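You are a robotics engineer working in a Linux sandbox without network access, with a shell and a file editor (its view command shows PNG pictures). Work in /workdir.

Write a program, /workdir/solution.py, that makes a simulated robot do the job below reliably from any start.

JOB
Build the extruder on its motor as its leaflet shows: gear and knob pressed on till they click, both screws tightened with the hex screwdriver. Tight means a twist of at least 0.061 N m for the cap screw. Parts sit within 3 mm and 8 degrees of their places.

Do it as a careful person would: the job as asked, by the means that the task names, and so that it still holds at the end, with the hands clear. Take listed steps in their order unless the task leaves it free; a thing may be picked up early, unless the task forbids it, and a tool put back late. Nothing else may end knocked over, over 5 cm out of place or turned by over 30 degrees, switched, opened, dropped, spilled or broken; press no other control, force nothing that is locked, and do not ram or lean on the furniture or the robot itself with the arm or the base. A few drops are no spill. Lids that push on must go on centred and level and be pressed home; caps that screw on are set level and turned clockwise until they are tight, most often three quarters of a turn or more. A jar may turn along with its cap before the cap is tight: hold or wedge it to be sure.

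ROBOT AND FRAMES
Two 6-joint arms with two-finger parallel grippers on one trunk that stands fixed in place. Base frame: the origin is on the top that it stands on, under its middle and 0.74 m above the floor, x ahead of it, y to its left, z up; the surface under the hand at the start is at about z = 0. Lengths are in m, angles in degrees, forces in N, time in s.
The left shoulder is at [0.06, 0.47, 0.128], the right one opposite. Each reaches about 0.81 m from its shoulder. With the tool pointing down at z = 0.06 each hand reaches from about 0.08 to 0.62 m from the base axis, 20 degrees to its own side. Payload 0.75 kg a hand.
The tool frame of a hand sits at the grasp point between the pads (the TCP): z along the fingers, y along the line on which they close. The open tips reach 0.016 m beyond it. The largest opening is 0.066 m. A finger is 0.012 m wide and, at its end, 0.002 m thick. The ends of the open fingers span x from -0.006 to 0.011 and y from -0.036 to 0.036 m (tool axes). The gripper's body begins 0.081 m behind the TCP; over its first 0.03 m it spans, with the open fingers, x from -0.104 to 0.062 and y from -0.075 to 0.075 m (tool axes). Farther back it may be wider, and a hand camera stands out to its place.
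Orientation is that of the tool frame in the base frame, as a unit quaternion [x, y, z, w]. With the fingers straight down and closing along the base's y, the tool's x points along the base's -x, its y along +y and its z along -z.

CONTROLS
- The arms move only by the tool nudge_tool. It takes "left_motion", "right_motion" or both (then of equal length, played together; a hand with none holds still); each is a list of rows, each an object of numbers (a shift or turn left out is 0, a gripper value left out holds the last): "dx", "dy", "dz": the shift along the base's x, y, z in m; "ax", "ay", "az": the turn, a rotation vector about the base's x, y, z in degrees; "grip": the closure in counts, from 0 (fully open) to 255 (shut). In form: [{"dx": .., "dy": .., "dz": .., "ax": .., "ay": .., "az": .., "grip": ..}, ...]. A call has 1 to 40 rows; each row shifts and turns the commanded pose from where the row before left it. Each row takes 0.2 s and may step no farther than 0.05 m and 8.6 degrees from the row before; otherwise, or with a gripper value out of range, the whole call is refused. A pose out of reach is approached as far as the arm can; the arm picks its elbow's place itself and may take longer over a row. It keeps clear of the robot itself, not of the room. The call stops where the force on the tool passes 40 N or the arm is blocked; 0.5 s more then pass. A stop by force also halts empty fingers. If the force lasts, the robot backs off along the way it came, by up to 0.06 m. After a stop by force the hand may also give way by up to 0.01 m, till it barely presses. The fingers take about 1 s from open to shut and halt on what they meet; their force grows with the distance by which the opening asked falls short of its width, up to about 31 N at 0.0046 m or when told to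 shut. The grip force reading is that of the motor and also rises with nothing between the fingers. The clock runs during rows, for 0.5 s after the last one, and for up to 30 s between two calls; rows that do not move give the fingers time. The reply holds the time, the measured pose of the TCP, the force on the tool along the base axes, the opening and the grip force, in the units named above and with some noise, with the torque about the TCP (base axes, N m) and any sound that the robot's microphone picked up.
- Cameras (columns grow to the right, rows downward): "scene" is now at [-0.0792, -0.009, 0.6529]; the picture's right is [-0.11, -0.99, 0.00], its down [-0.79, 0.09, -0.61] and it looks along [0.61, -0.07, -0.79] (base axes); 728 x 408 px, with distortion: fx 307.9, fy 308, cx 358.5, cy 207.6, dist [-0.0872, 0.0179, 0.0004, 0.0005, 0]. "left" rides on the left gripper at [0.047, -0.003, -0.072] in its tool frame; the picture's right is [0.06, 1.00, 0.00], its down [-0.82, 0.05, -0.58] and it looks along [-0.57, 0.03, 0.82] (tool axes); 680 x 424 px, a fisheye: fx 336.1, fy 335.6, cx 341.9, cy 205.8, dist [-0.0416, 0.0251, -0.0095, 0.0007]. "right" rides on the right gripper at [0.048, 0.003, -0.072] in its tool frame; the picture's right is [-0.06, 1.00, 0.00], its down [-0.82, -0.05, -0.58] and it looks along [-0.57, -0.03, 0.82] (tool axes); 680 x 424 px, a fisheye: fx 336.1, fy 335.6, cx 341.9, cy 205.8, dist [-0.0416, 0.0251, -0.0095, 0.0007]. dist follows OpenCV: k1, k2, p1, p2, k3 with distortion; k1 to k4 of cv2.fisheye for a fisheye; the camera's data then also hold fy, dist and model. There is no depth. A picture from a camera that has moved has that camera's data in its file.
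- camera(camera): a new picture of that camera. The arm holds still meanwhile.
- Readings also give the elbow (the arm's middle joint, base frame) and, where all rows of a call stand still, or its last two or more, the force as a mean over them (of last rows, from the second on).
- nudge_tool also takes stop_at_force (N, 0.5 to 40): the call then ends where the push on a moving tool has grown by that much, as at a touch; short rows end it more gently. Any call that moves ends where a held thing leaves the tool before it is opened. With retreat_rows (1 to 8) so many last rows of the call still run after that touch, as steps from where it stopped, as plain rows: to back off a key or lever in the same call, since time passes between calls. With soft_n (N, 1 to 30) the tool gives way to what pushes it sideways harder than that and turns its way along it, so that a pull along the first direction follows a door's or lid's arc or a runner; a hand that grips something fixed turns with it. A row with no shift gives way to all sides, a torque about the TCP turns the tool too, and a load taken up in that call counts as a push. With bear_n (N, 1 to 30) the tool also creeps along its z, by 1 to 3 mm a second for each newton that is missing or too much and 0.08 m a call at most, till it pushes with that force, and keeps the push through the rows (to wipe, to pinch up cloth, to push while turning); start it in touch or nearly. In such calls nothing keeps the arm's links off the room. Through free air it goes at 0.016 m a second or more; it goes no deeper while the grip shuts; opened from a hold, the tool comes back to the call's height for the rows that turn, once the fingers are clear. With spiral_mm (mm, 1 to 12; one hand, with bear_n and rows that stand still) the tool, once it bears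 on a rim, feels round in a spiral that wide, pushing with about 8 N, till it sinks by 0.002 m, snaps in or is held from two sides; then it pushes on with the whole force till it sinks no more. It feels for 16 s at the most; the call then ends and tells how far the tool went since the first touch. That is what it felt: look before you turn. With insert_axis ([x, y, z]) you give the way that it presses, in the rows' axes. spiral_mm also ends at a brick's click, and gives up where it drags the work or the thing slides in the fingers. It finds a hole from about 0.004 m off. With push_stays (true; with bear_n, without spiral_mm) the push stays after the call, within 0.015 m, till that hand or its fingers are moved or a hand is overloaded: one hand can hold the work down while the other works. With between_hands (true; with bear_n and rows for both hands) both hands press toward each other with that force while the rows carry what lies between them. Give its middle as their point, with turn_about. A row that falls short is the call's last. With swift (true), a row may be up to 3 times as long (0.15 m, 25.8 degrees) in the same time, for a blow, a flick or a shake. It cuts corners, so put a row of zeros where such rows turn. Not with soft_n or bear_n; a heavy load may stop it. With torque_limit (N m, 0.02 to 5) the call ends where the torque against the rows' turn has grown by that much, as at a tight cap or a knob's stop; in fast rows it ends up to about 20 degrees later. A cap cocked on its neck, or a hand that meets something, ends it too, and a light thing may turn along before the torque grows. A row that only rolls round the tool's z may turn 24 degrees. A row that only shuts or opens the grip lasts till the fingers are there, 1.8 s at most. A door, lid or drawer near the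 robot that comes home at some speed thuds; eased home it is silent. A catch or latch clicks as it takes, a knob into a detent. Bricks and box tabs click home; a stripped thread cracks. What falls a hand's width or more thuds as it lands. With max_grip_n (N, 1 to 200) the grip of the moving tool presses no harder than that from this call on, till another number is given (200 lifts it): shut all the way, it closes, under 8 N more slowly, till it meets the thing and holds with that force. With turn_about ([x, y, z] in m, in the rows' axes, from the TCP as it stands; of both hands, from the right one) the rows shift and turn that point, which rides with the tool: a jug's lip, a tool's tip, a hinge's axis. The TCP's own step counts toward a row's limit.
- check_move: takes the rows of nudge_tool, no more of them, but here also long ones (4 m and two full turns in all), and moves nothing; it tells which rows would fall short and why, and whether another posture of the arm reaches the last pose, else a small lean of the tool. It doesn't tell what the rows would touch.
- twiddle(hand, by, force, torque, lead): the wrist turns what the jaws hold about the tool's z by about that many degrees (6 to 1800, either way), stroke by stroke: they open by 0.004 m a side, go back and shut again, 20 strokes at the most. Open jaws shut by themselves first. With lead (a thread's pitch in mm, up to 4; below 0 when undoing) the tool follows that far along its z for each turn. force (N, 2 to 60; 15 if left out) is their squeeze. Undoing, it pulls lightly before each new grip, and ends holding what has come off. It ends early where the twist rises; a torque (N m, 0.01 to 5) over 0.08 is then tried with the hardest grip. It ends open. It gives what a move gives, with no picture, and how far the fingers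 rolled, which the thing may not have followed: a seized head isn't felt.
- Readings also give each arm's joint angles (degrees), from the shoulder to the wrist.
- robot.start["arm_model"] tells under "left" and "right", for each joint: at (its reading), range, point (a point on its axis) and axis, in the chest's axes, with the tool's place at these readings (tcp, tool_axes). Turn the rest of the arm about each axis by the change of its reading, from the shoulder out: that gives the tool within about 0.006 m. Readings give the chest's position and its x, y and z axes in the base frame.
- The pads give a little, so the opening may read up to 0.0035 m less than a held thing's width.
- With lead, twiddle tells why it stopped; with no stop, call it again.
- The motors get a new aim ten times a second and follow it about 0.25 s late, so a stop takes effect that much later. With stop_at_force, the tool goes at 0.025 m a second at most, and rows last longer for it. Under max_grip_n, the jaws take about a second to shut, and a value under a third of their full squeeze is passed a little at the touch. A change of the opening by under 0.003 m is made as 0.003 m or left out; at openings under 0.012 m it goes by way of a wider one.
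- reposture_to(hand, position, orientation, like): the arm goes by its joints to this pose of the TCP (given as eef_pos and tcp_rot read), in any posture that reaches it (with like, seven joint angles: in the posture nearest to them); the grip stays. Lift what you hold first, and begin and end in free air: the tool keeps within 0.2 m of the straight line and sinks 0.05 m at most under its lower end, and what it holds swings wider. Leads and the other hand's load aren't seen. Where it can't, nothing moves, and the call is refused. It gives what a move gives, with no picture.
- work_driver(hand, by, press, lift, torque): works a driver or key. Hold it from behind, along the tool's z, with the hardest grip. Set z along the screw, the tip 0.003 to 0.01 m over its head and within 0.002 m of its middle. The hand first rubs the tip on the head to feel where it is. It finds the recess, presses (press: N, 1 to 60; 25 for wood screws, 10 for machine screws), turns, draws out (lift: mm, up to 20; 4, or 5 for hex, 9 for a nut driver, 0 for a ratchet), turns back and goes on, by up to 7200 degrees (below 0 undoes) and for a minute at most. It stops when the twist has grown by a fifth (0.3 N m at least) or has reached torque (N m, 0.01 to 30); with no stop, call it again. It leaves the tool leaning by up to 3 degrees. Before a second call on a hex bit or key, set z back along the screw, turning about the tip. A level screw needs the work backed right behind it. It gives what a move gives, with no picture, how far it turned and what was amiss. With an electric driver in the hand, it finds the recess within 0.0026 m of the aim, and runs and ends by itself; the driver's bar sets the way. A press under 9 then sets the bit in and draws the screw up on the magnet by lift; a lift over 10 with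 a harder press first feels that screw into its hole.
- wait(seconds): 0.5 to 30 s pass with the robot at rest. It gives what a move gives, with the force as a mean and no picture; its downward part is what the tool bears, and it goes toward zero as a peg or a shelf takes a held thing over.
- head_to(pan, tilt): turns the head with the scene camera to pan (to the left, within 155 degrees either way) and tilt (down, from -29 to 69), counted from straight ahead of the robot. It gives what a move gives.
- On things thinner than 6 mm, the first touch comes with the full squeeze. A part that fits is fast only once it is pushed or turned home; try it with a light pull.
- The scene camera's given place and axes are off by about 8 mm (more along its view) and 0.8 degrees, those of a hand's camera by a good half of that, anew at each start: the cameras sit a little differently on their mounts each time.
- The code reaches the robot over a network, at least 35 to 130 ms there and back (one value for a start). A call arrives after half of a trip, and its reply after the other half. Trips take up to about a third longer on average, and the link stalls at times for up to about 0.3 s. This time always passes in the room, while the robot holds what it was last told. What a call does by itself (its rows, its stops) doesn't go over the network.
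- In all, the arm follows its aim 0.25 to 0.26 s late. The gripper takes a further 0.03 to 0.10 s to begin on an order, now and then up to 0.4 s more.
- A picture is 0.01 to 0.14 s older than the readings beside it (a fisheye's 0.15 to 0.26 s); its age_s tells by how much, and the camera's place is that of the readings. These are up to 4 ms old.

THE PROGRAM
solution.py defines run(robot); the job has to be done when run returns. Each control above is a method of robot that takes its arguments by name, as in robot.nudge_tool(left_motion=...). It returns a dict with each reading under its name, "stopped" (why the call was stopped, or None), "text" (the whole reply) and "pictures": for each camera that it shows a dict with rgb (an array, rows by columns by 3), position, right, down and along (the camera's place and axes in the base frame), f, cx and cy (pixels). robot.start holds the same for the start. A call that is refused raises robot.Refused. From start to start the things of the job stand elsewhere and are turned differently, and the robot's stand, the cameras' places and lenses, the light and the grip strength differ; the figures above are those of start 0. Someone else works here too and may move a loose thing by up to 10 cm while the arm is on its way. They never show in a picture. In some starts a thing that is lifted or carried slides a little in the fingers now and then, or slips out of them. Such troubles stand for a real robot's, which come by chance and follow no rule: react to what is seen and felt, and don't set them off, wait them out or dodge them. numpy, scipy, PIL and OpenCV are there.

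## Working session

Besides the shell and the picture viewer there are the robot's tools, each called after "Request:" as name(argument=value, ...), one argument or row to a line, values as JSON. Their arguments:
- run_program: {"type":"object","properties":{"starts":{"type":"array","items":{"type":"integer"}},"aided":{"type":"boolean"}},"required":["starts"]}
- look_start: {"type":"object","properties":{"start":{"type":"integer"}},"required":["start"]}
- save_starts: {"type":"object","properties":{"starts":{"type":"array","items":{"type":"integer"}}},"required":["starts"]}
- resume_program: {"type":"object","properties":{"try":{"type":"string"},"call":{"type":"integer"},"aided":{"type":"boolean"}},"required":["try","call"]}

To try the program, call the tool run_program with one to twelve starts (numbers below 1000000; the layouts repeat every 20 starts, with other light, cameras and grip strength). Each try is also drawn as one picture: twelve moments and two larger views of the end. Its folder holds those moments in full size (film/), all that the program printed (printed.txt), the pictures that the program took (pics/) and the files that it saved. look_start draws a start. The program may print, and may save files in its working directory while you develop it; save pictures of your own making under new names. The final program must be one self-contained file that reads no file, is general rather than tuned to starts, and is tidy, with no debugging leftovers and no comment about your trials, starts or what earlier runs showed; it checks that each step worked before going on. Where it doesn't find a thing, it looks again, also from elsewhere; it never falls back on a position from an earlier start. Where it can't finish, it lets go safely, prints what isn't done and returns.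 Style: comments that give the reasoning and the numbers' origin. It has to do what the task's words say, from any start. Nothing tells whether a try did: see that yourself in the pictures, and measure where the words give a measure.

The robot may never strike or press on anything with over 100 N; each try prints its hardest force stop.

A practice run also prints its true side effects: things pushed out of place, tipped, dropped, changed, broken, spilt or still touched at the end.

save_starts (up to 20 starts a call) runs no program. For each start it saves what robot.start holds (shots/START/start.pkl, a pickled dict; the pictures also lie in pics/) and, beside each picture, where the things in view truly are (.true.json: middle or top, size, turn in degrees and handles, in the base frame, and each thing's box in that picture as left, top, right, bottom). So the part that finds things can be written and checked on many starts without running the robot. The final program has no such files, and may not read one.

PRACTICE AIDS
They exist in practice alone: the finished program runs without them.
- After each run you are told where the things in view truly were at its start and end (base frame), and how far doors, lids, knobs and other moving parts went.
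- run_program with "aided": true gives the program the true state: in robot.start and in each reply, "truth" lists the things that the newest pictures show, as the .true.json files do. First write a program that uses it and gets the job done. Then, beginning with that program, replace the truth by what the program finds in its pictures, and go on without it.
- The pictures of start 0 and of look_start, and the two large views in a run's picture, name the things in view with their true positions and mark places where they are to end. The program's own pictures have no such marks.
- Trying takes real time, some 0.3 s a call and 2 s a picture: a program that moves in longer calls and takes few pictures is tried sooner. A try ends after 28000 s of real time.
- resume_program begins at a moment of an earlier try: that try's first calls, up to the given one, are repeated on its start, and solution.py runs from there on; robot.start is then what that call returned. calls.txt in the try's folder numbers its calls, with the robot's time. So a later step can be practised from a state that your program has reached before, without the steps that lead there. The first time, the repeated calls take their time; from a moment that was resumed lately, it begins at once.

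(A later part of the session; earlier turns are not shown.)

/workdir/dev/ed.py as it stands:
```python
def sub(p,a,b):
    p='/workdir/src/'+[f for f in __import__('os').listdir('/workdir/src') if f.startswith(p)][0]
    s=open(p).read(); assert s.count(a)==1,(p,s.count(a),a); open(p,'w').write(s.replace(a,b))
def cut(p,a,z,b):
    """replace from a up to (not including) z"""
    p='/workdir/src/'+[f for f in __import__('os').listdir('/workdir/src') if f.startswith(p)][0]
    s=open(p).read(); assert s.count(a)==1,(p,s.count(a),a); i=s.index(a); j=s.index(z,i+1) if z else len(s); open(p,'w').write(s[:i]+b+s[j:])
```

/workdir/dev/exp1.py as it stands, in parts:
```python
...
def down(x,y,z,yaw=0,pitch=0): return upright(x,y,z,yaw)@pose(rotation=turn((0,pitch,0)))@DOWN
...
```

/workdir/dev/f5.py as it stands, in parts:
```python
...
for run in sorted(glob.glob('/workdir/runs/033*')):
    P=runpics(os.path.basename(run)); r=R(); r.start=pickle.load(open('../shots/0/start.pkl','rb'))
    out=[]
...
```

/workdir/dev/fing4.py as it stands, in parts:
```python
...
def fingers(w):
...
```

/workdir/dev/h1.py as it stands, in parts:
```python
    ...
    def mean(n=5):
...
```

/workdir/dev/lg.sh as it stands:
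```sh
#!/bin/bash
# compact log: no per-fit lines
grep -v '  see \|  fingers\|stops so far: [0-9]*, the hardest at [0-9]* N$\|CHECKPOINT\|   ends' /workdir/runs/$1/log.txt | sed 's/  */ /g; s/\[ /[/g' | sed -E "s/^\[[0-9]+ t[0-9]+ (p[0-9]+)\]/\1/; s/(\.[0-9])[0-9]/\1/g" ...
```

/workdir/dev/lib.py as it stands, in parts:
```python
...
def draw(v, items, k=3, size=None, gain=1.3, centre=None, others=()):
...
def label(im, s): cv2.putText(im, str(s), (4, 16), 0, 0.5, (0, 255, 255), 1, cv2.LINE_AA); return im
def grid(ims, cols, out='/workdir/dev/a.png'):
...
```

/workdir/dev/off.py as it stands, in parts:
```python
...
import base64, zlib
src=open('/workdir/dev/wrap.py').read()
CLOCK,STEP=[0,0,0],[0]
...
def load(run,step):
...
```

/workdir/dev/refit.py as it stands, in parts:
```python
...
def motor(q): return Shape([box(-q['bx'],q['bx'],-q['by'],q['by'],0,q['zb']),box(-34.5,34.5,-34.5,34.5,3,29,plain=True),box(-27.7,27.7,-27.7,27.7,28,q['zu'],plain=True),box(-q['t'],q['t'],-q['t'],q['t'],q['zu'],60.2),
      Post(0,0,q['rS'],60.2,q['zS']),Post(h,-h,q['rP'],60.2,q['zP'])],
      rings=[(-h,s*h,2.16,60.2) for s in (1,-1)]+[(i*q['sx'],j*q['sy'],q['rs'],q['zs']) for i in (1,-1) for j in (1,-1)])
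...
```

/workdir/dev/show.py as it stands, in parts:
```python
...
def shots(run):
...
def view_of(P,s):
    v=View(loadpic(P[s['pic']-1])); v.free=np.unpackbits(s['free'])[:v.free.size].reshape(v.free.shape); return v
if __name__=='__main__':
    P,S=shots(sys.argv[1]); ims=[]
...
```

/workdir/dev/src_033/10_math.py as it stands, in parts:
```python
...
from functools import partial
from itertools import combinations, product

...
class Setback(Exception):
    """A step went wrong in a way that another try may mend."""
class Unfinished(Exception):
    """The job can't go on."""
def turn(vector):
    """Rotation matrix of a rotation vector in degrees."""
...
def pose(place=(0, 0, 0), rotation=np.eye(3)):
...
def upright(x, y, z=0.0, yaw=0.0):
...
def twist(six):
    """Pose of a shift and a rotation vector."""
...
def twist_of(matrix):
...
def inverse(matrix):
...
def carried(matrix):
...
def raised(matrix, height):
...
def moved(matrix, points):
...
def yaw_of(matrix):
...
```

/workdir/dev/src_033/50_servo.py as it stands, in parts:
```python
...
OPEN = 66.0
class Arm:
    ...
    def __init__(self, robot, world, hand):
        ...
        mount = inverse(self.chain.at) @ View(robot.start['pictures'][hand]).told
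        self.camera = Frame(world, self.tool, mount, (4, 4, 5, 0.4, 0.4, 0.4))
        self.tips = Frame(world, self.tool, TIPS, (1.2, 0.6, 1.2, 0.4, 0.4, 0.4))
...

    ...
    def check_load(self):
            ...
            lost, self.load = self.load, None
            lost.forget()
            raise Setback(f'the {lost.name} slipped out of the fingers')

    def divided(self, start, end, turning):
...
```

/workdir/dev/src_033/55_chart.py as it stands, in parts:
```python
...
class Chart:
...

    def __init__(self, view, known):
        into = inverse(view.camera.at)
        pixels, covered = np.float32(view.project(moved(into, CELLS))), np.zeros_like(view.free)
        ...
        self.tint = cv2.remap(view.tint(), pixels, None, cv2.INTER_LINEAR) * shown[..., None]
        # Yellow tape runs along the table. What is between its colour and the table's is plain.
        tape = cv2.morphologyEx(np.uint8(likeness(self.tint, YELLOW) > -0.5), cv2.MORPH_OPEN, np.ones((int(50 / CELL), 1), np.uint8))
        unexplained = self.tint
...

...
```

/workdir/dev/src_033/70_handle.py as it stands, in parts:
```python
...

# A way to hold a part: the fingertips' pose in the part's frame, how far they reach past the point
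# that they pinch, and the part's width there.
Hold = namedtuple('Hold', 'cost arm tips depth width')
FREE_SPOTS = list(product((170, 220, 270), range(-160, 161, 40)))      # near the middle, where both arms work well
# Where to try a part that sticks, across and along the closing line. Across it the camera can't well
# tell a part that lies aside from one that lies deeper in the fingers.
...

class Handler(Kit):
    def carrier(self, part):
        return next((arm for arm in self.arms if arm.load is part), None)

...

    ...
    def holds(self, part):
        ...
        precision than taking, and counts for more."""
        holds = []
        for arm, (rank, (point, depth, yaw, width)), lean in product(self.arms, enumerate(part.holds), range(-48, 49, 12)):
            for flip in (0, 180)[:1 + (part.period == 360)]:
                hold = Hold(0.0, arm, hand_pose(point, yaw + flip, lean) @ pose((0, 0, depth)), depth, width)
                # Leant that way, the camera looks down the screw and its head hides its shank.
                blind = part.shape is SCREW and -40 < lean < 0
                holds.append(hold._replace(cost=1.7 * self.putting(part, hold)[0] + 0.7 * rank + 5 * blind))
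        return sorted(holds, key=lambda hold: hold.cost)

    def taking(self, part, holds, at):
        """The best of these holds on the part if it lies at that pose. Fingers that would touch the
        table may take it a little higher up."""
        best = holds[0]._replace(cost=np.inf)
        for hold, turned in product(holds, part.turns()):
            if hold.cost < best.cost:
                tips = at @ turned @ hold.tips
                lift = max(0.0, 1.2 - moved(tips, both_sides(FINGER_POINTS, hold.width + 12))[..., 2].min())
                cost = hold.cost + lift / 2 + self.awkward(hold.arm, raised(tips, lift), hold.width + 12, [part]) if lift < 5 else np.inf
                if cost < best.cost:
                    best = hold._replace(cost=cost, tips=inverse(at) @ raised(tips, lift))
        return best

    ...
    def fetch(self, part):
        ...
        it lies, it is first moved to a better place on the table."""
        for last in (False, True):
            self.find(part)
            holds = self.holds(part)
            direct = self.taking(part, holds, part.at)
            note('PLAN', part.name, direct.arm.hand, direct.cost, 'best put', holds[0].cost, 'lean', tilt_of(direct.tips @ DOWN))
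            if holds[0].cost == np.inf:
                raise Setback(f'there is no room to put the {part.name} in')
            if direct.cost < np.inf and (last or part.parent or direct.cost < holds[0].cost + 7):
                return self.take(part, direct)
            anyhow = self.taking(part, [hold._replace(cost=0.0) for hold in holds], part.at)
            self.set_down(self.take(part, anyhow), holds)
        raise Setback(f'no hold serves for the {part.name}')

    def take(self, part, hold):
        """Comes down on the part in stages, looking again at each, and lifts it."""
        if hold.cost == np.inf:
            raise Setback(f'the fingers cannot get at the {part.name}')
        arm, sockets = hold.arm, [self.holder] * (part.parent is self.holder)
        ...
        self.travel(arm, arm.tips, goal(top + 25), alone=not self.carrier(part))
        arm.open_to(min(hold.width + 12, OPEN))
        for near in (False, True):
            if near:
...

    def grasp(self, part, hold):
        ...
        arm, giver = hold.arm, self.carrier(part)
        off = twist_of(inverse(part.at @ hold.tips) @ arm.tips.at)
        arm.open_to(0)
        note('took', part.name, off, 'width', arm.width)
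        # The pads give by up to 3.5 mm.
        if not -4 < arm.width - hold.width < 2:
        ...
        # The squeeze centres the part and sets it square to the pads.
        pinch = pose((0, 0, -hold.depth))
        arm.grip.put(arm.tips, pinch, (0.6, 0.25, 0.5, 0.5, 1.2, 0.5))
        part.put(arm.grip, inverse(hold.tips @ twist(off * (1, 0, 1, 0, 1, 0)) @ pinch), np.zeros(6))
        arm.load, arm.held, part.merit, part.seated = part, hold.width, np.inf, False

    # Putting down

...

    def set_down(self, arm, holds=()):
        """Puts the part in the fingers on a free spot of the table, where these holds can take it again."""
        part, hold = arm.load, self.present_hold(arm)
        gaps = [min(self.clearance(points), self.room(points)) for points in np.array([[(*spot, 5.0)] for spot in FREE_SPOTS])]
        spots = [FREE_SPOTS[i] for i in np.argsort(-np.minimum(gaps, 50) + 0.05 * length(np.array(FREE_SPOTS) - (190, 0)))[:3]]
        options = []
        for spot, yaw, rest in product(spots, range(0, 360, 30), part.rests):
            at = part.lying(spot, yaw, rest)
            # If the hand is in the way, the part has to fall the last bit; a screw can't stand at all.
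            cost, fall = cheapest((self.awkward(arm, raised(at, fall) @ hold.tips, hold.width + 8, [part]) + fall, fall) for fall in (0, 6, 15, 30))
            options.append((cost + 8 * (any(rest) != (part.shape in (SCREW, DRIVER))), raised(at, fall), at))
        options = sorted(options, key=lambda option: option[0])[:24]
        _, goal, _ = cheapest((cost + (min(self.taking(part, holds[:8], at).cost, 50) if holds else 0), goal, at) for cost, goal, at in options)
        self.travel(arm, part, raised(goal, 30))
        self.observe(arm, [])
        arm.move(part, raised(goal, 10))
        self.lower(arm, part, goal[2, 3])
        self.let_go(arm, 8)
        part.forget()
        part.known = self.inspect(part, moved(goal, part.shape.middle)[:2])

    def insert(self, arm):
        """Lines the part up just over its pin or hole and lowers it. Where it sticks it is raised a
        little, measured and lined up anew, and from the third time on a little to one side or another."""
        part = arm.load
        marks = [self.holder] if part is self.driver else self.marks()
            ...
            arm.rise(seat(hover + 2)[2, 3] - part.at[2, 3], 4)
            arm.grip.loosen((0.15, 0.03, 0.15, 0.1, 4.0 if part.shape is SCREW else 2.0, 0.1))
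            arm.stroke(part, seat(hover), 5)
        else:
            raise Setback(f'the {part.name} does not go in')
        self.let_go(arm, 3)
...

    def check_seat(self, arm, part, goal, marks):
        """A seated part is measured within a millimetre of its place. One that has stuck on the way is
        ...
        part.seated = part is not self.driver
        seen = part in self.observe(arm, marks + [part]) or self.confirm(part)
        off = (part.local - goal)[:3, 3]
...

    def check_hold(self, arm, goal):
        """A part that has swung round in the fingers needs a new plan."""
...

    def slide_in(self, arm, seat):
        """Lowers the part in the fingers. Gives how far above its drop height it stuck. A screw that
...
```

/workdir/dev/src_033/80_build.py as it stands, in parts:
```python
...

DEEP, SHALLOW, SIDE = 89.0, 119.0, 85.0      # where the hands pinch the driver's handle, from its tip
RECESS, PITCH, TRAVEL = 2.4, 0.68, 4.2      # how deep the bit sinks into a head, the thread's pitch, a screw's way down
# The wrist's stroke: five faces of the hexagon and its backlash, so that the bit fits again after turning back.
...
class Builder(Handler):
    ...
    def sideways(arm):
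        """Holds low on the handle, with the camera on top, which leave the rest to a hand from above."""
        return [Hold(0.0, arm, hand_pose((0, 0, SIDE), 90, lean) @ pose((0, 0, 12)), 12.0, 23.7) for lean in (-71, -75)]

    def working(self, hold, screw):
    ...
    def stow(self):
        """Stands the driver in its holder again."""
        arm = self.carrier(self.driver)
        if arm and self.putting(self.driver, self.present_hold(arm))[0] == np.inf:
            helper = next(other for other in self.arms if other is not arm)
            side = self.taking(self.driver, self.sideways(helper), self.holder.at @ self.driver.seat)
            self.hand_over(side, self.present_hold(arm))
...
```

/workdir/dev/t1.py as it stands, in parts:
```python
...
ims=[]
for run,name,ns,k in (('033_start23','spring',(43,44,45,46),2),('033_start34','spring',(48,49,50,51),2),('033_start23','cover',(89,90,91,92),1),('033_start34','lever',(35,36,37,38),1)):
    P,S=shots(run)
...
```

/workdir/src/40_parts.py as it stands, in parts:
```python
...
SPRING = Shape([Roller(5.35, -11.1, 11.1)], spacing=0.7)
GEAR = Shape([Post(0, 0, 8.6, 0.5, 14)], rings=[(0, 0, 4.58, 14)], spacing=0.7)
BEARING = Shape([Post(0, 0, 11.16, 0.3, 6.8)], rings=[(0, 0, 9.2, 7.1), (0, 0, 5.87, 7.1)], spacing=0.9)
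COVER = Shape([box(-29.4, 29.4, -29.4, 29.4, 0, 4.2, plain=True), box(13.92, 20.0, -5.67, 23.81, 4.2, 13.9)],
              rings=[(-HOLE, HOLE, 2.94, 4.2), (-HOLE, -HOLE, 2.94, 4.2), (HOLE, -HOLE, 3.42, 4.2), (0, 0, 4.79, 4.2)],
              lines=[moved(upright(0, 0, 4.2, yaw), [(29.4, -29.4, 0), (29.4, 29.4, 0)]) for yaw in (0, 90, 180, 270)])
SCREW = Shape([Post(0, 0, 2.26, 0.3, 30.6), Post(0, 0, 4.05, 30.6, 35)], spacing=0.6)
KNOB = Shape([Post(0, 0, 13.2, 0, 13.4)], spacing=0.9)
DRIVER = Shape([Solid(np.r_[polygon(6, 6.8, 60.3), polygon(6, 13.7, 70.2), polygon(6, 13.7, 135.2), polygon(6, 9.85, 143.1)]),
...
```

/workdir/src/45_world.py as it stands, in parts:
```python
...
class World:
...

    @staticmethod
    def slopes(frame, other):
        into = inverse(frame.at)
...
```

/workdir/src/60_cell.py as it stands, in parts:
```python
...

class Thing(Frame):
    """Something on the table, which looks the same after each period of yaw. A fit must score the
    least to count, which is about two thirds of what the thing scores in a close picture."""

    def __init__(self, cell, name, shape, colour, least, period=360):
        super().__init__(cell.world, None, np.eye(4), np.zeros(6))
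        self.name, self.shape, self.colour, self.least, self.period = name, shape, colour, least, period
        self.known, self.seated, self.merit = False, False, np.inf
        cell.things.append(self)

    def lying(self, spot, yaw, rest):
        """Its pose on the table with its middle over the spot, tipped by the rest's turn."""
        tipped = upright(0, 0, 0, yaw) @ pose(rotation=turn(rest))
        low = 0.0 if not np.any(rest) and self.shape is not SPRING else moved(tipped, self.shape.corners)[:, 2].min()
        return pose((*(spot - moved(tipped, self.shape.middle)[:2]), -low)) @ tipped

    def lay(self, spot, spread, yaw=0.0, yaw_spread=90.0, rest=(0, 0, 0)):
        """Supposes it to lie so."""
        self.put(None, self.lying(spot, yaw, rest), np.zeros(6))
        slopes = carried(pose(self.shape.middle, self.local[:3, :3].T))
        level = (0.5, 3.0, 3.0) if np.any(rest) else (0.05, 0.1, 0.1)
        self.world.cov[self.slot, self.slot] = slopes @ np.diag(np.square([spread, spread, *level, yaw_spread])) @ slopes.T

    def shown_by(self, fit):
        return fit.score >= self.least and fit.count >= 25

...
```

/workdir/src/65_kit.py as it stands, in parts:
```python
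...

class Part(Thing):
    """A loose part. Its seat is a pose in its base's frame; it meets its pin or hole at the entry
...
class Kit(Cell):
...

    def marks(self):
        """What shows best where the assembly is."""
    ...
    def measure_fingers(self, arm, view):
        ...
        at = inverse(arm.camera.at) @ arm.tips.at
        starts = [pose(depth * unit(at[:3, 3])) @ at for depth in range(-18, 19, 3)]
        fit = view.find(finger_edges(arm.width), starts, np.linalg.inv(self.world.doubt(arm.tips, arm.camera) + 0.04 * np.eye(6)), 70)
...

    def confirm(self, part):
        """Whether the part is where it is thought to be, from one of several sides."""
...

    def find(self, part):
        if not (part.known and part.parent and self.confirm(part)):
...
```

```bash
cd /workdir; cat > /tmp/e1.py <<'EOF'
import sys; sys.path.insert(0,'/workdir/dev')
from ed import *
sub('65',"range(-18, 19, 3)","range(-24, 25, 3)")
sub('50',"mount, (4, 4, 5, 0.4, 0.4, 0.4))","mount, (4, 4, 7, 0.4, 0.4, 0.4))")
cut('65',"    def confirm(self, part):","    def find(self, part):","""    def go_round(self, part):
        \"\"\"Brings a hand to see the part from one side after another.\"\"\"
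        for yaw in (0, 80, -80):
            arm = self.viewpoint(moved(part.at, part.shape.middle), 70 + part.shape.radius, yaw, lean=10)
            if arm:
                yield arm

    def confirm(self, part):
        \"\"\"Whether the part is where it is thought to be.\"\"\"
        around = [self.holder] if part.parent is self.holder else self.marks() if part.parent else []
        return any(part in self.observe(arm, [thing for thing in around if thing is not part] + [part]) for arm in self.go_round(part))

""")
cut('70',"    def check_seat(self, arm, part, goal, marks):","    def check_hold(self, arm, goal):","""    def check_seat(self, first, part, goal, marks):
        \"\"\"A seated part is measured within a millimetre of its place, though from some sides the edges
        round it mislead the fit. One that has stuck on the way is sought there, to be taken again.\"\"\"
        part.put(part.base, goal, np.zeros(6))
        for arm in chain([first], self.go_round(part)):
            part.put(part.base, goal, np.add(part.play, (0, 0, 0.85, 0, 0, 0)))
            part.seated = part is not self.driver
            seen = part in self.observe(arm, [mark for mark in marks if mark is not part] + [part])
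            off = (part.local - goal)[:3, 3]
            note('placed', part.name, twist_of(inverse(goal) @ part.local), seen)
            if seen and length(off[:2]) < 1.3 and off[2] < 1.6:
                return
        part.put(part.base, raised(goal, part.entry / 3), (3, 3, part.entry / 3, 5, 5, 2 * part.play[5]))
        part.seated = False
        raise Setback(f'the {part.name} is not in its place')

""")
sub('70',"""        part.put(part.base, goal, np.zeros(6))
        for arm in chain""","""        for arm in chain""")
sub('70',"self.observe(arm, [mark for mark in marks if mark is not part] + [part])","self.observe(arm, marks + [part])")
sub('10',"from itertools import combinations, product","from itertools import chain, combinations, product")
sub('70',"""            arm.open_to(min(hold.width + 12, OPEN))
            raise Setback(f'the fingers shut to {arm.width:.1f} mm on the {part.name}')""","""            message = f'the fingers shut to {arm.width:.1f} mm on the {part.name}'
            arm.open_to(min(max(arm.width, hold.width) + 12, OPEN))
            raise Setback(message)""")
EOF
python3 /tmp/e1.py; cd dev; ./lg.sh 033_start30 130 | sed -n '/STEP 7/,$p' | grep -v settled | head -22; python3 - <<'EOF'
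from show import *
ims=[]
for run,n in (('033_start30',None),('033_start21',None),('033_start23',None)):
    P,S=shots(run); ss=[s for s in S if s['name']=='gear' and 'gear' not in s['held']]
    pics=sorted({s['pic'] for s in ss}); print(run,pics)
    for p in ([q for q in pics if q>60][:4] if run.endswith('30') else [q for q in pics if any(s['pic']==q and s['score']>.4 for s in ss)][:4:2]):
        s=max([s for s in ss if s['pic']==p],key=lambda s:s['score']); v=view_of(P,s)
        ims.append(label(draw(v,[],k=2,size=110,centre=v.project(moved(s['fit'],GEAR.middle))),f'{run[-2:]} {p}'))
grid(ims,4)
EOF
```

```text
p54 STEP 7 put in the gear
p56 lead gear (0, 0, 0) 0.6 0.8
p56 PLAN gear right 0.8 best put 0.8 lean 0.0
p59 took gear [0.2 0.1 1.0 -0.0 -0.0 0.1] width 15.8
p60 held [0.0 0.1 -3.4 -0.0 -0.9 -0. ] 15.8
p60 ! nudge_tool stopped in row 5 (right hand): the held thing left the tool; the commanded pose is now the measured one | stopped
p60 SETBACK put in the gear the gear slipped out of the fingers
p62 lead gear (0, 0, 0) 0.3 0.8
p62 PLAN gear right 0.9 best put 0.8 lean 0.0
p65 took gear [0.8 0.5 0.5 0.1 0.1 0.1] width 13.7
p65 SETBACK put in the gear the fingers shut to 30.8 mm on the gear
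p66 lead gear (0, 0, 0) 0.3 0.8
p66 PLAN gear right 0.9 best put 0.8 lean 0.0
p69 took gear [-0.3 0.2 -0.5 0.2 -0.1 0.0] width 13.7
p69 SETBACK put in the gear the fingers shut to 30.6 mm on the gear
p70 lead gear (0, 0, 0) 0.3 0.8
p70 PLAN gear right 0.9 best put 0.8 lean 0.0
p73 took gear [-0.4 -0.3 -0.1 0.0 -0.2 -0.0] width 13.7
p73 SETBACK put in the gear the fingers shut to 30.6 mm on the gear
p74 lead gear (0, 0, 0) 0.3 0.8
p74 PLAN gear right 0.9 best put 0.8 lean 0.0
p76 SETBACK put in the gear the gear is not where it was
033_start30 [27, 28, 47, 56, 57, 58, 59, 62, 63, 64, 65, 66, 67, 68, 69, 70, 71, 72, 73, 74, 75, 76, 77, 78, 79, 80, 81, 82, 83, 84, 85, 86, 87, 88]
033_start21 [27, 28, 53, 59, 60, 69, 70, 71, 72, 77, 78]
033_start23 [20, 21, 22, 40, 67, 68, 69, 70, 74, 75]
```

View /workdir/dev/a.png

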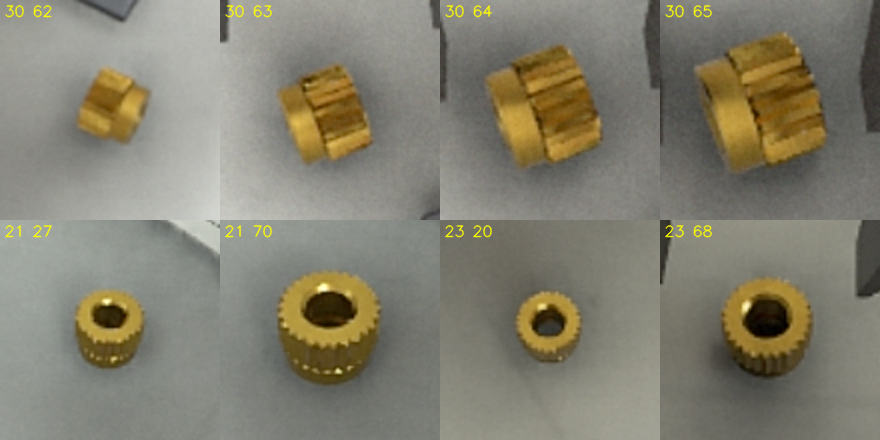

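```bash
cd /workdir/dev; cat > g1.py <<'EOF'
from show import *
class R: pass
r=R(); r.start=pickle.load(open('../shots/0/start.pkl','rb')); b=Builder(r); cam=b.arms[0].camera
cases=[]
for run in ['033_start30','033_start21','033_start23','033_start25','033_start27','033_start31','033_start34','033_start37','033_start20']:
    P,S=shots(run); ss=[s for s in S if s['name']=='gear' and not s['held'] and (s['camera']@s['fit'])[2,3]<8 and not s['scene']]
    for p in sorted({s['pic'] for s in ss}):
        s=max([s for s in ss if s['pic']==p],key=lambda s:s['score'])
        side=run.endswith('30') and p>60
        if (s['score']>.42 or side and p<72) and length(s['fit'][:3,3])>105: cases.append((run[-2:],p,side,view_of(P,s),s))
print(len(cases))
def test(shape,c,rest,yaw=0,ys=90):
    run,p,side,v,s=c; v.camera=cam; cam.put(None,s['camera'],(.5,.5,.5,.1,.1,.1)); g=b.gear; g.shape=shape
    g.lay(moved(s['camera']@s['fit'],GEAR.middle)[:2],3,yaw,ys,rest); return b.search(v,g,b.paint(v,g))
def model(rh,zs,rt,hole=4.58,z0=0.3): return Shape([Post(0,0,rh,z0,zs),Post(0,0,rt,zs,14)],rings=[(0,0,hole,14),(0,0,hole,z0)],spacing=0.7)
if __name__=='__main__':
    up=[c for c in cases if not c[2]][::3]; side=[c for c in cases if c[2]]
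    print('old',np.mean([test(GEAR,c,(0,0,0)).score for c in up]),np.mean([test(GEAR,c,(0,90,0)).score for c in side]))
    for rh,zs,rt in [(8,5,8.7),(7.7,5,8.7),(8.3,5,8.7),(8,4.5,8.7),(8,5.5,8.7),(8,5,8.5),(8,5,8.9)]:
        m=model(rh,zs,rt); print(rh,zs,rt,np.mean([test(m,c,(0,0,0)).score for c in up]).round(3),np.mean([test(m,c,(0,90,0)).score for c in side]).round(3))
EOF
python3 g1.py
```

```text
48
old 0.5695653192131478 0.6379004473608108
8 5 8.7 0.584 0.661
7.7 5 8.7 0.579 0.648
8.3 5 8.7 0.567 0.652
8 4.5 8.7 0.583 0.632
8 5.5 8.7 0.582 0.671
8 5 8.5 0.575 0.646
8 5 8.9 0.582 0.659
```

```bash
cd /workdir/dev; cat > g2.py <<'EOF'
from g1 import *
for m in (model(8,5.4,8.75),):
  for c in cases:
    if not c[2] and cases.index(c)%2: continue
    f=[test(m,c,rest) for rest in ((0,0,0),(180,0,0),(0,90,0))]
    at=cam.at@f[2].at; y=yaw_of(at@pose(rotation=turn((0,90,0)).T)); g=test(m,c,(0,90,0),y+180,4); h=test(m,c,(0,90,0),y,4)
    print(c[0],c[1],'side' if c[2] else 'up  ',f'd{length(f[0].at[:3,3]):.0f}',*(f'{x.score:.2f}/{x.match:.2f}' for x in f),f'yaw {y:.0f}: {h.score:.2f} flipped {g.score:.2f}')
EOF
python3 g2.py
```

```text
48
30 27 up   d192 0.63/0.47 0.70/0.49 0.32/0.49 yaw 154: 0.32 flipped 0.33
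30 57 up   d141 0.60/0.63 0.56/0.64 0.31/0.67 yaw -26: 0.31 flipped 0.27
30 62 side d188 0.34/0.61 0.35/0.65 0.63/0.74 yaw 4: 0.63 flipped 0.44
30 63 side d143 0.32/0.60 0.31/0.67 0.67/0.89 yaw 3: 0.67 flipped 0.58
30 64 side d119 0.30/0.65 0.36/0.69 0.63/0.89 yaw 2: 0.63 flipped 0.51
30 65 side d108 0.27/0.71 0.38/0.72 0.58/0.88 yaw 3: 0.60 flipped 0.52
30 66 side d189 0.35/0.68 0.32/0.71 0.65/0.79 yaw -16: 0.64 flipped 0.47
30 67 side d141 0.32/0.47 0.33/0.56 0.75/0.76 yaw -17: 0.70 flipped 0.52
30 68 side d119 0.28/0.53 0.33/0.53 0.77/0.73 yaw -16: 0.77 flipped 0.53
30 69 side d108 0.29/0.51 0.31/0.56 0.64/0.72 yaw -17: 0.72 flipped 0.53
30 70 side d189 0.34/0.67 0.32/0.70 0.63/0.77 yaw -16: 0.62 flipped 0.49
30 71 side d142 0.34/0.51 0.33/0.58 0.74/0.74 yaw -15: 0.75 flipped 0.61
21 27 up   d188 0.75/0.83 0.66/0.81 0.53/0.81 yaw 41: 0.53 flipped 0.47
21 70 up   d131 0.66/0.89 0.56/0.89 0.46/0.85 yaw 34: 0.46 flipped 0.41
23 20 up   d197 0.68/0.57 0.73/0.59 0.37/0.55 yaw -165: 0.40 flipped 0.34
23 68 up   d146 0.61/0.64 0.65/0.66 0.39/0.66 yaw -94: 0.39 flipped 0.38
23 70 up   d114 0.55/0.84 0.51/0.86 0.38/0.95 yaw -97: 0.39 flipped 0.38
25 49 up   d195 0.64/0.53 0.67/0.53 0.33/0.49 yaw -111: 0.33 flipped 0.30
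25 51 up   d123 0.56/0.75 0.41/0.76 0.29/0.64 yaw 1: 0.29 flipped 0.31
27 70 up   d192 0.65/0.44 0.64/0.47 0.32/0.43 yaw -90: 0.32 flipped 0.28
27 72 up   d118 0.55/0.78 0.42/0.78 0.31/0.80 yaw 102: 0.31 flipped 0.31
31 43 up   d193 0.68/0.82 0.66/0.79 0.43/0.76 yaw 37: 0.43 flipped 0.41
31 62 up   d131 0.61/0.49 0.61/0.51 0.31/0.45 yaw 165: 0.29 flipped 0.27
34 54 up   d192 0.68/0.54 0.67/0.56 0.35/0.54 yaw -67: 0.32 flipped 0.31
34 56 up   d122 0.56/0.77 0.53/0.77 0.32/0.67 yaw 30: 0.32 flipped 0.32
37 21 up   d183 0.40/0.11 0.42/0.11 0.36/0.24 yaw -59: 0.36 flipped 0.35
37 59 up   d136 0.61/0.60 0.59/0.60 0.35/0.50 yaw -25: 0.35 flipped 0.33
20 20 up   d193 0.66/0.54 0.78/0.55 0.38/0.57 yaw 37: 0.37 flipped 0.37
20 51 up   d154 0.59/0.53 0.55/0.55 0.28/0.52 yaw -84: 0.28 flipped 0.27
```

```bash
cd /workdir/dev; python3 - <<'EOF'
from show import *
ims=[]
for run,name,sh in (('033_start21','knob',KNOB),('033_start23','knob',KNOB),('033_start21','lever',LEVER),('033_start21','cover',COVER)):
    P,S=shots(run); ss=[s for s in S if s['name']==name and not s['held'] and s['score']>.4]
    s=ss[len(ss)//3 if name=='knob' else 2]; v=view_of(P,s); k=2 if name=='knob' else 1
    ims.append(label(draw(v,[],k=k,size=240//k,centre=v.project(moved(s['fit'],sh.middle))),f"{run[-2:]} {s['pic']}"))
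grid(ims,4)
EOF
```

```text
(no output)
```

View /workdir/dev/a.png

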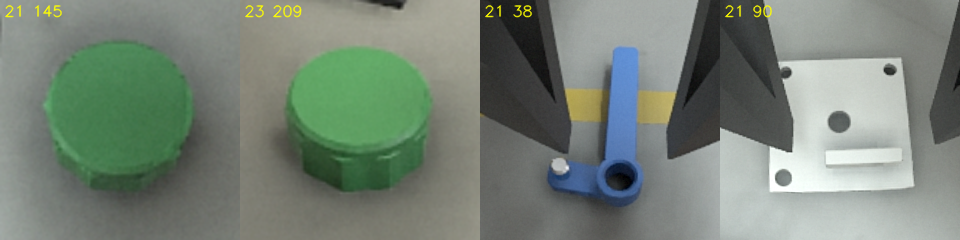

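```bash
cd /workdir; cat > /tmp/e1.py <<'EOF'
import sys; sys.path.insert(0,'/workdir/dev')
from ed import *
sub('40',"GEAR = Shape([Post(0, 0, 8.6, 0.5, 14)], rings=[(0, 0, 4.58, 14)], spacing=0.7)",
 "GEAR = Shape([Post(0, 0, 8.0, 0.3, 5.4), Post(0, 0, 8.75, 5.4, 14)], rings=[(0, 0, 4.58, 0.3), (0, 0, 4.58, 14)], spacing=0.7)")
sub('40',"KNOB = Shape([Post(0, 0, 13.2, 0, 13.4)], spacing=0.9)","KNOB = Shape([Post(0, 0, 13.2, 0, 13.4)], rings=[(0, 0, 4.4, 0)], spacing=0.9)")
sub('40',"""              rings=[(-HOLE, HOLE, 2.94, 4.2), (-HOLE, -HOLE, 2.94, 4.2), (HOLE, -HOLE, 3.42, 4.2), (0, 0, 4.79, 4.2)],
""","""              rings=[(-HOLE, HOLE, 2.94, 4.2), (-HOLE, -HOLE, 2.94, 4.2), (HOLE, -HOLE, 3.42, 4.2), (0, 0, 4.79, 4.2)],
""")
sub('50',"""            lost.forget()
""","""            lost.forget()
            lost.upset = True
""")
sub('55',"""    def __init__(self, view, known):
""","""    def __init__(self, view, known, longest=50):
""")
sub('55',"""        # Yellow tape runs along the table. What is between its colour and the table's is plain.
""","""        # Yellow tape runs along the table, farther than the longest yellow thing that may lie there.
        # What is between its colour and the table's is plain.
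""")
sub('55',"np.ones((int(50 / CELL), 1), np.uint8)","np.ones((int(longest / CELL), 1), np.uint8)")
cut('60',"class Thing(Frame):","    def shown_by(self, fit):",'''class Thing(Frame):
    """Something on the table, which looks the same after each period of yaw. A fit must score the
    least to count, which is about two thirds of what the thing scores in a close picture. Its heart
    is the middle of its coloured bulk. It is upset once it may have tumbled."""

    def __init__(self, cell, name, shape, colour, least, period=360):
        super().__init__(cell.world, None, np.eye(4), np.zeros(6))
        self.name, self.shape, self.colour, self.least, self.period = name, shape, colour, least, period
        self.known, self.seated, self.upset, self.merit, self.heart = False, False, False, np.inf, shape.middle
        cell.things.append(self)

    def lying(self, spot, yaw, rest):
        """Its pose on the table with its heart over the spot, tipped by the rest's turn."""
        tipped = upright(0, 0, 0, yaw) @ pose(rotation=turn(rest))
        low = 0.0 if not np.any(rest) and self.shape is not SPRING else moved(tipped, self.shape.corners)[:, 2].min()
        return pose((*(spot - moved(tipped, self.heart)[:2]), -low)) @ tipped

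    def lay(self, spot, spread, yaw=0.0, yaw_spread=90.0, rest=(0, 0, 0)):
        """Supposes it to lie so."""
        self.put(None, self.lying(spot, yaw, rest), np.zeros(6))
        slopes = carried(pose(self.heart, self.local[:3, :3].T))
        level = (0.4, 1.5, 1.5) if np.any(rest) else (0.05, 0.1, 0.1)
        self.world.cov[self.slot, self.slot] = slopes @ np.diag(np.square([spread, spread, *level, yaw_spread])) @ slopes.T

''')
cut('65',"class Part(Thing):","    def marks(self):",'''# Where the fingers can pinch a part: the point between the pads, the part's axis along which they
# close, its width there, and how far the fingertips reach past the point.
Pinch = namedtuple('Pinch', 'point line width depth')
LINES = {'x': turn((0, 0, 90)), 'y': np.eye(3), 'z': turn((90, 0, 0))}
DEEP, SHALLOW, SIDE = 89.0, 119.0, 85.0      # where the hands pinch the driver's handle, from its tip


class Part(Thing):
    """A loose part. Its seat is a pose in its base's frame; it meets its pin or hole at the entry
    height over that, and is let go at the drop height. Seated, it can turn by the swing. It is put in
    with one of the pinches and leans; the spare pinches serve to move it about. The rests are the
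    turns by which it may lie tipped on the table."""

    def __init__(self, cell, name, shape, colour, least, period, base, seat, entry, pinches, spare=(),
                 leans=range(-48, 49, 12), drop=0.0, proud=0.0, swing=0.0, rests=((0, 90, 0),)):
        super().__init__(cell, name, shape, colour, least, period)
        self.base, self.seat, self.entry, self.drop, self.proud = base, seat, entry, drop, proud
        self.pinches, self.spare, self.leans = pinches, spare, leans
        self.play, self.rests = (0.4, 0.4, 0.15, 0.2, 0.2, swing), [(0, 0, 0), *rests]
        self.repose = 90 if shape in (SCREW, DRIVER) else 0      # its tilt when laid down, as these two can't stand

    def turns(self):
        """The turns that leave it looking the same."""
        return [upright(0, 0, 0, yaw) for yaw in range(0, 360, self.period)]

    def goals(self):
        """The poses in its base's frame that it may end in. The spring may also go in rolled about its
        own axis; the driver goes back facing as it did, as long as that is known."""
        rolls = (0, -8, -14) if self.shape is SPRING else (0,)
        turns = [np.eye(4)] if self.shape is DRIVER and not self.upset else self.turns()
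        return [self.seat @ pose(rotation=turn((roll, 0, 0))) @ each for roll in rolls for each in turns]


class Kit(Cell):
    def __init__(self, robot):
        super().__init__(robot)
        self.motor = motor = Thing(self, 'motor', MOTOR, GREY, 0.5)
        self.holder = Thing(self, 'holder', HOLDER, GREY, 0.4)
        self.driver = Part(self, 'driver', DRIVER, YELLOW, 0.33, 60, self.holder, pose((0, 0, 4.6)), 38.5,
                           [Pinch((0, 0, SIDE), 'x', 23.7, 12)], leans=(-71, -75), drop=6, rests=[(0, 0, 0)])
        self.driver.rests = [(0, 0, 0), (80.5, 0, 0), (90, 0, 0)]
        self.driver.play, self.driver.heart = (0.5, 0.5, 0.3, 2, 2, 8), np.array([0, 0, 103.0])      # it leans in its wide hole
        self.body = body = Part(self, 'body', BODY, RED, 0.45, 360, motor, pose((0, 0, PLATE)), SHAFT - PLATE,
                                [Pinch((-23.3, 0, 14), 'y', 58.8, 8), Pinch((-23.3, -17, 15), 'x', 12.3, 6)],
                                swing=1.2, rests=[(0, -90, 0), (0, 199, 0), (90, 0, 0), (-90, 0, 0)])
        self.bush = Part(self, 'bush', BUSH, YELLOW, 0.4, ROUND, motor, pose((HOLE, -HOLE, FLOOR)), PIN - FLOOR, [Pinch((0, 0, 11), 'y', 11.2, 6)])
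        self.lever = lever = Part(self, 'lever', LEVER, BLUE, 0.42, 360, motor, upright(HOLE, -HOLE, FLOOR, 0.5), 16.1,
                                  [Pinch((0, 0, 10), 'x', 18.2, 2.6), Pinch((0, 42, 8), 'x', 11.9, 4)], [Pinch((0, 25, 6.3), 'z', 12.6, 4)],
                                  swing=2.5, rests=[(0, 180, 0), (0, 90, 0)])
        self.spring = Part(self, 'spring', SPRING, YELLOW, 0.28, 180, body, pose((4.8, 21.3, 11.1)), 11.7, [Pinch((0, 0, 0), 'y', 11.0, 2)], drop=2.5, swing=2.0)
        self.gear = Part(self, 'gear', GEAR, YELLOW, 0.28, ROUND, motor, pose((0, 0, FLOOR + 1.4)), SHAFT - FLOOR - 1.4,
                         [Pinch((0, 0, 11), 'y', 18.2, 3.5)], [Pinch((0, 0, 8), 'y', 18.2, 4)], drop=2, proud=2.5)
        self.bearing = Part(self, 'bearing', BEARING, GREY, 0.48, ROUND, lever, pose((-23.5, 2.6, 6.3)), 9.1, [Pinch((0, 0, 5), 'y', 22.4, 2.3)], drop=3.7)
        self.cover = Part(self, 'cover', COVER, WHITE, 0.5, 360, motor, pose((0, 0, WALL)), SHAFT - WALL,
                          [Pinch((16.9, 9, 10.5), 'y', 29.5, 4), Pinch((16.9, 14, 10.5), 'x', 5.9, 4)], [Pinch((20, 0, 2.1), 'y', 58.8, 6)],
                          swing=1.2, rests=[(0, 167.4, 0)])
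        self.screws = [Part(self, 'screw', SCREW, BLACK, 0.3, ROUND, motor, pose((-HOLE, y, PLATE)), LID - PLATE,
                            [Pinch((0, 0, 33), 'y', 7.7, 4.5)], leans=range(-48, 61, 12), drop=3, rests=[(0, 86.6, 0)]) for y in (-HOLE, HOLE)]
        self.knob = Part(self, 'knob', KNOB, GREEN, 0.3, ROUND, motor, pose((0, 0, LID + 2.2)), SHAFT - LID - 2.2,
                         [Pinch((0, 0, 10), 'y', 27.0, 3)], [Pinch((0, 0, 7), 'y', 27.0, 4)], drop=1, proud=1.7)
        self.inspected = []      # spots, each with the part found there or None

''')
sub('65',""", drop=6, rests=[(0, 0, 0)])
        self.driver.rests = [(0, 0, 0), (80.5, 0, 0), (90, 0, 0)]
""",""", drop=6, rests=[(90, 0, 0)])
""")
cut('65',"    def find(self, part):",None,'''    def find(self, part):
        if not (part.known and part.parent and self.confirm(part)):
            last_spot = part.known and moved(part.at, part.heart)[:2]
            part.forget()
            part.known = last_spot is not False and self.inspect(part, last_spot)
            if not part.known:
                self.locate(part)
            if part.upset and part in (self.gear, self.knob):
                self.tell_ends(part)

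    def spots(self, view, part):
        return Chart(view, self.known(), 110 if part is self.driver else 50).spots(part)

    def locate(self, part):
        """Visits the likely spots till the part is found at one."""
        visited = []
        for view in self.overviews():
            def order(spot):
                found = [what for where, what in self.inspected if length(where - spot) < 12]
                return 1 if not found else 0 if found[-1] is part else 2
            for spot in sorted(self.spots(view, part), key=order)[:5]:
                if sum(length(spot - other) < 20 for other in visited) < 1 + (view is not self.scene):
                    visited.append(spot)
                    if self.inspect(part, spot):
                        part.known = True
                        self.map_obstacles()
                        return
        raise Unfinished(f'the {part.name} is nowhere to be seen')

    def weigh(self, view, part, spot, rest):
        """How well the part, lying so, accounts for the blob of its colour at that spot; 0 if it doesn't."""
        part.lay(spot, 2 + part.shape.radius / 10, rest=rest)
        fit = self.search(view, part, self.paint(view, part))
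        # Blur spreads a colour by up to two pixels either way.
        taken, blob = view.silhouette(part.shape, fit.at), likeness(view.tint(), part.colour) * view.free > 0
        core, rim, around = (grow(taken, np.ones((size, size), np.uint8)) > 0 for grow, size in ((cv2.erode, 3), (cv2.dilate, 5), (cv2.dilate, 17)))
        filled = np.sum(blob & core) / max(1, np.sum(core & (view.free > 0) | blob & around & ~rim))
        note('   lead', part.name, rest, fit.score, filled)
        return (filled + 0.5 * fit.score) * (part.shown_by(fit) and (filled > 0.62 or part.colour is GREY)), part, rest, fit

    def inspect(self, part, spot):
        """Takes a close look at a spot. What lies there is the part if it fits, and no other loose part
        of its colour fits better. A part that hasn't been upset most likely lies the right way up."""
        arm = self.viewpoint((*spot, 5), 85, lean=-10)
        if not arm:
            return False
        view = self.look(arm)
        spots = sorted(self.spots(view, part), key=lambda other: length(other - spot))
        if not spots or length(spots[0] - spot) > 110:
            return False
        kinds = [part] + [other for other in self.things if other.colour is part.colour and not other.known and other.shape is not part.shape]
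        leads = [self.weigh(view, each, spots[0], each.rests[0]) for each in kinds]
        if part.upset or max(lead[0] for lead in leads) < (1.05 if part.colour is YELLOW else 0.1):
            leads += [self.weigh(view, each, spots[0], rest) for each in kinds for rest in each.rests[1:]]
        merit, found, rest, fit = max(leads, key=lambda lead: lead[0])
        self.inspected.append((spots[0], found if merit else None))
        if found is not part or not merit:
            return False
        at = view.camera.at @ fit.at
        part.lay(moved(at, part.heart)[:2], 5, yaw_of(at @ pose(rotation=turn(rest).T)), 4, rest)
        return self.learn(view, part, self.search(view, part, self.paint(view, part)))

    def tell_ends(self, part):
        """From above, gear and knob look much the same either way up. So both ways are tried on close
        pictures from low down and all round."""
        flip, lead = pose(part.heart) @ pose(rotation=turn((0, 180, 0))) @ pose(-part.heart), 0.0
        for yaw in (0, 120, -120):
            arm = self.viewpoint(moved(part.at, part.heart), 50, yaw, lean=20)
            if arm:
                view, fits = self.look(arm), []
                for _ in range(2):
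                    fits.append(self.search(view, part))
                    part.turn_by(flip)
                lead += fits[1].merit(fits) - fits[0].merit(fits)
                note('  ends', part.name, [round(fit.score, 2) for fit in fits], [fit.count for fit in fits], lead)
        if lead > 0:
            part.turn_by(flip)
''')
sub('80',"DEEP, SHALLOW, SIDE = 89.0, 119.0, 85.0      # where the hands pinch the driver's handle, from its tip\n","")

cut('70',"# A way to hold a part:","FREE_SPOTS","""# A way to hold a part: the fingertips' pose in the part's frame, how far they reach past the point
# that they pinch, the part's width there, and by what turn they come at it askew.
Hold = namedtuple('Hold', 'cost arm tips depth width skew', defaults=[(0, 0, 0)])
SKEWS = ((0, 0, 0), (10, 0, 0), (-10, 0, 0), (0, 0, 22), (0, 0, -22))      # little enough for the squeeze to undo
""")
sub('70',"""class Handler(Kit):
""","""def holding(arm, pinch, flip, lean, skew=(0, 0, 0)):
    tips = pose(pinch.point, LINES[pinch.line]) @ hand_pose((0, 0, 0), flip, lean) @ pose(rotation=turn(skew)) @ pose((0, 0, pinch.depth))
    return Hold(0.0, arm, tips, pinch.depth, pinch.width, skew)


class Handler(Kit):
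""")
cut('70',"        holds = []\n        for arm, (rank,","    def taking(self",'''        holds = []
        for arm, (rank, pinch), flip, lean in product(self.arms, enumerate(part.pinches), (0, 180)[:1 + (part.period == 360)], part.leans):
            hold = holding(arm, pinch, flip, lean)
            # Leant that way, the camera looks down the screw and its head hides its shank.
            blind = part.shape is SCREW and lean < 0
            holds.append(hold._replace(cost=1.7 * self.putting(part, hold)[0] + 0.7 * rank + 5 * blind))
        return sorted(holds, key=lambda hold: hold.cost)

    def grabs(self, part):
        """The ways to get hold of the part only to move it. Those from its top are best, as they let
        the hand set it down the right way up."""
        grabs = []
        for pinch, flip, lean, skew in product((*part.pinches, *part.spare), (0, 180)[:1 + (part.period == 360)], range(-180, 180, 8), SKEWS):
            hold = holding(None, pinch, flip, lean, skew)
            if part.shape.distance(moved(hold.tips, both_sides(FINGER_POINTS[::3], min(pinch.width + 12, OPEN)))).min() > 0.5:
                cost = abs(tilt_of(hold.tips @ DOWN) - part.repose) / 7 + 3 * any(skew)
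                grabs += [hold._replace(cost=cost, arm=arm) for arm in self.arms]
        return sorted(grabs, key=lambda hold: hold.cost)

''')
sub('70',"""            if hold.cost < best.cost:
                tips = at @ turned @ hold.tips
""","""            tips = at @ turned @ hold.tips
            # The fingers point more down than up, and close along a nearly level line.
            if hold.cost < best.cost and tips[2, 2] < -0.2 and abs(tips[2, 1]) < 0.3:
""")
cut('70',"        for last in (False, True):\n            self.find(part)","    def take(self",'''        holds = self.holds(part)
        if holds[0].cost == np.inf:
            raise Setback(f'there is no room to put the {part.name} in')
        for count in range(4):
            self.find(part)
            direct = self.taking(part, holds, part.at)
            note('PLAN', part.name, direct.arm.hand, direct.cost, 'best put', holds[0].cost, 'lean', tilt_of(direct.tips @ DOWN), 'tilt', tilt_of(part.at))
            if direct.cost < (np.inf if count or part.parent else holds[0].cost + 7):
                return self.take(part, direct)
            grab = self.taking(part, self.grabs(part), part.at)
            note('GRAB', grab.arm.hand, grab.cost, grab.skew, 'from top', tilt_of(grab.tips @ DOWN), 'tilt', tilt_of(part.at @ grab.tips @ DOWN))
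            self.set_down(self.take(part, grab), holds)
        raise Setback(f'no hold serves for the {part.name}')

''')
sub('70',"""        off = twist_of(inverse(part.at @ hold.tips) @ arm.tips.at)
        arm.open_to(0)
        note('took', part.name, off, 'width', arm.width)
""","""        pinch = pose((0, 0, -hold.depth))
        square = hold.tips @ pinch @ pose(rotation=turn(hold.skew).T)
        off = twist_of(inverse(part.at @ square) @ arm.tips.at @ pinch)
        arm.open_to(0)
        note('took', part.name, off, 'width', arm.width)
""")
sub('70',"""            arm.open_to(min(max(arm.width, hold.width) + 12, OPEN))
""","""            arm.open_to(min(max(arm.width, hold.width) + 12, OPEN))
            part.upset = part.upset or not part.parent
""")
sub('70',"""        pinch = pose((0, 0, -hold.depth))
        arm.grip.put(arm.tips, pinch, (0.6, 0.25, 0.5, 0.5, 1.2, 0.5))
        part.put(arm.grip, inverse(hold.tips @ twist(off * (1, 0, 1, 0, 1, 0)) @ pinch), np.zeros(6))
""","""        arm.grip.put(arm.tips, pinch, (0.6, 0.25, 0.5, 0.5, 1.2, 0.5))
        part.put(arm.grip, inverse(square @ twist(off * (1, 0, 1, 0, 1, 0))), np.zeros(6))
""")
cut('70',"    def set_down(self, arm, holds=()):","    def insert(self, arm):",'''    def set_down(self, arm, holds=()):
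        """Puts the part in the fingers on a free spot of the table, as nearly the right way up as the
        hand can turn it, and where these holds can take it again."""
        part, hold = arm.load, self.present_hold(arm)
        gaps = [min(self.clearance(points), self.room(points)) for points in np.array([[(*spot, 5.0)] for spot in FREE_SPOTS])]
        spots = [FREE_SPOTS[i] for i in np.argsort(-np.minimum(gaps, 50) + 0.05 * length(np.array(FREE_SPOTS) - (190, 0)))[:3]]
        # Tipped about this axis, the part lets the fingers point more steeply down.
        axis, options = unit(np.cross(hold.tips[:3, 2], (0, 0, -1)) + 0.01 * hold.tips[:3, 1] * (1, 1, 0)), []
        for spot, yaw, tilt in product(spots, range(0, 360, 30), (0, 25, 45, 65, 90, 135, 180)):
            at = part.lying(spot, yaw, tilt * axis)
            # If the hand is in the way, the part has to fall the last bit.
            cost, fall = cheapest((self.awkward(arm, raised(at, fall) @ hold.tips, hold.width + 8, [part]) + fall / 2, fall) for fall in (0, 4, 9, 16, 30))
            options.append((cost + abs(tilt - part.repose) / 4, raised(at, fall), at))
        options = sorted(options, key=lambda option: option[0])[:24]
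        cost, goal, at = cheapest((cost + (min(self.taking(part, holds, at).cost / 2, 12) if holds else 0), goal, at) for cost, goal, at in options)
        note('DOWN', cost, twist_of(at)[:3], 'tilt', tilt_of(at), 'fall', (goal - at)[2, 3], 'hand', tilt_of(goal @ hold.tips @ DOWN))
        self.travel(arm, part, raised(goal, 30))
        self.observe(arm, [])
        arm.move(part, raised(goal, 10))
        self.lower(arm, part, goal[2, 3])
        self.let_go(arm, 8)
        part.put(None, at, np.zeros(6))
        part.upset = part.upset or tilt_of(at) > 1 or (goal - at)[2, 3] > 5

''')
sub('70',"""            arm.grip.loosen((0.15, 0.03, 0.15, 0.1, 4.0 if part.shape is SCREW else 2.0, 0.1))
            arm.stroke(part, seat(hover), 5)
        else:
""","""            arm.grip.loosen((0.15, 0.03, 0.15, 0.1, 1.0 if part.shape is SCREW else 2.0, 0.1))
            arm.stroke(part, seat(hover), 5)
        else:
            if part is not self.driver:
                self.set_down(arm)      # to be taken afresh
""")
cut('70',"    def slide_in(self, arm, seat):","    @staticmethod\n    def in_hole",'''    def learn_height(self, part, height, spread):
        """Takes in that the part in the fingers is so high over the table."""
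        at = inverse(self.motor.at) @ part.at
        at[2, 3], up = height, np.r_[at[2, :3], 0, 0, 0] / spread
        self.world.learn(part, self.motor, Fit(at, information=np.outer(up, up)), 0.0)

    def slide_in(self, arm, seat):
        """Lowers the part in the fingers. Gives how far above its drop height it stuck. A screw that
        misses its hole gives way in the fingers with hardly a push, so it is looked at on the way."""
        part = arm.load
        if part.shape is SCREW:
            left, view = self.lower(arm, part, seat(part.entry - 4)[2, 3]), self.look(arm)
            if not self.in_hole(view, seat(part.entry)[:3, 3]) or left > 2.2:
                # Its tip is on the cover, which settles how far it is from the camera.
                arm.grip.loosen(SLIDE, np.r_[2 * arm.grip.at[2, :3], 0, 0, 0])
                self.learn_height(part, LID - 0.2, 0.15)
                self.measure(view, self.cover)
                self.measure_load(view, arm)
                note('  on cover at', twist_of(inverse(seat(0)) @ part.at), 'grip', twist_of(arm.grip.local))
                return part.entry - part.drop
        return self.lower(arm, part, seat(part.drop)[2, 3])

''')
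sub('80',"""        return [Hold(0.0, arm, hand_pose((0, 0, SIDE), 90, lean) @ pose((0, 0, 12)), 12.0, 23.7) for lean in (-71, -75)]
""","""        return [holding(arm, self.driver.pinches[0], 0, lean) for lean in self.driver.leans]
""")
sub('80',"""    @staticmethod
    def sideways(arm):""","""    def sideways(self, arm):""")
sub('80',"""        \"\"\"Stands the driver in its holder again.\"\"\"
        arm = self.carrier(self.driver)
""","""        \"\"\"Stands the driver in its holder again.\"\"\"
        arm = self.carrier(self.driver)
        if not arm and self.driver.parent is not self.holder:
            arm = self.fetch(self.driver)
""")
EOF
python3 /tmp/e1.py; grep -n "learn_height\|\.holds\b" src/*.py dev/held.py
```

```text
src/70_handle.py:103:        holds = self.holds(part)
src/70_handle.py:279:    def learn_height(self, part, height, spread):
src/70_handle.py:294:                self.learn_height(part, LID - 0.2, 0.15)
src/80_build.py:186:            self.learn_height(arm, datum)
src/80_build.py:211:        self.learn_height(arm, datum)
src/80_build.py:215:    def learn_height(self, arm, datum):
dev/held.py:16:    depth,width={'screw':(4.5,7.7),'driver':(12,23.7)}.get(name) or (part.holds[0][1],part.holds[0][3])
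```

```bash
cd /workdir/dev; sed -i 's/(part.holds\[0\]\[1\],part.holds\[0\]\[3\])/(part.pinches[0].depth,part.pinches[0].width)/' held.py; python3 - <<'EOF'
from show import *
ims=[]
for run,p in (('033_start21',119),('033_start21',121),('033_start20',101),('033_start20',104)):
    P,S=shots(run); s=[s for s in S if s['pic']==p and s['name']=='driver'][0]; v=view_of(P,s); v.free[:]=1
    c=v.project(moved(s['fit'],(0,0,95)))
    ims.append(label(draw(v,[(DRIVER,s['fit'])],k=1,size=340,centre=c),f"{run[-2:]} {s['pic']} {s['score']:.2f}"))
grid(ims,4)
EOF
```

```text
(no output)
```

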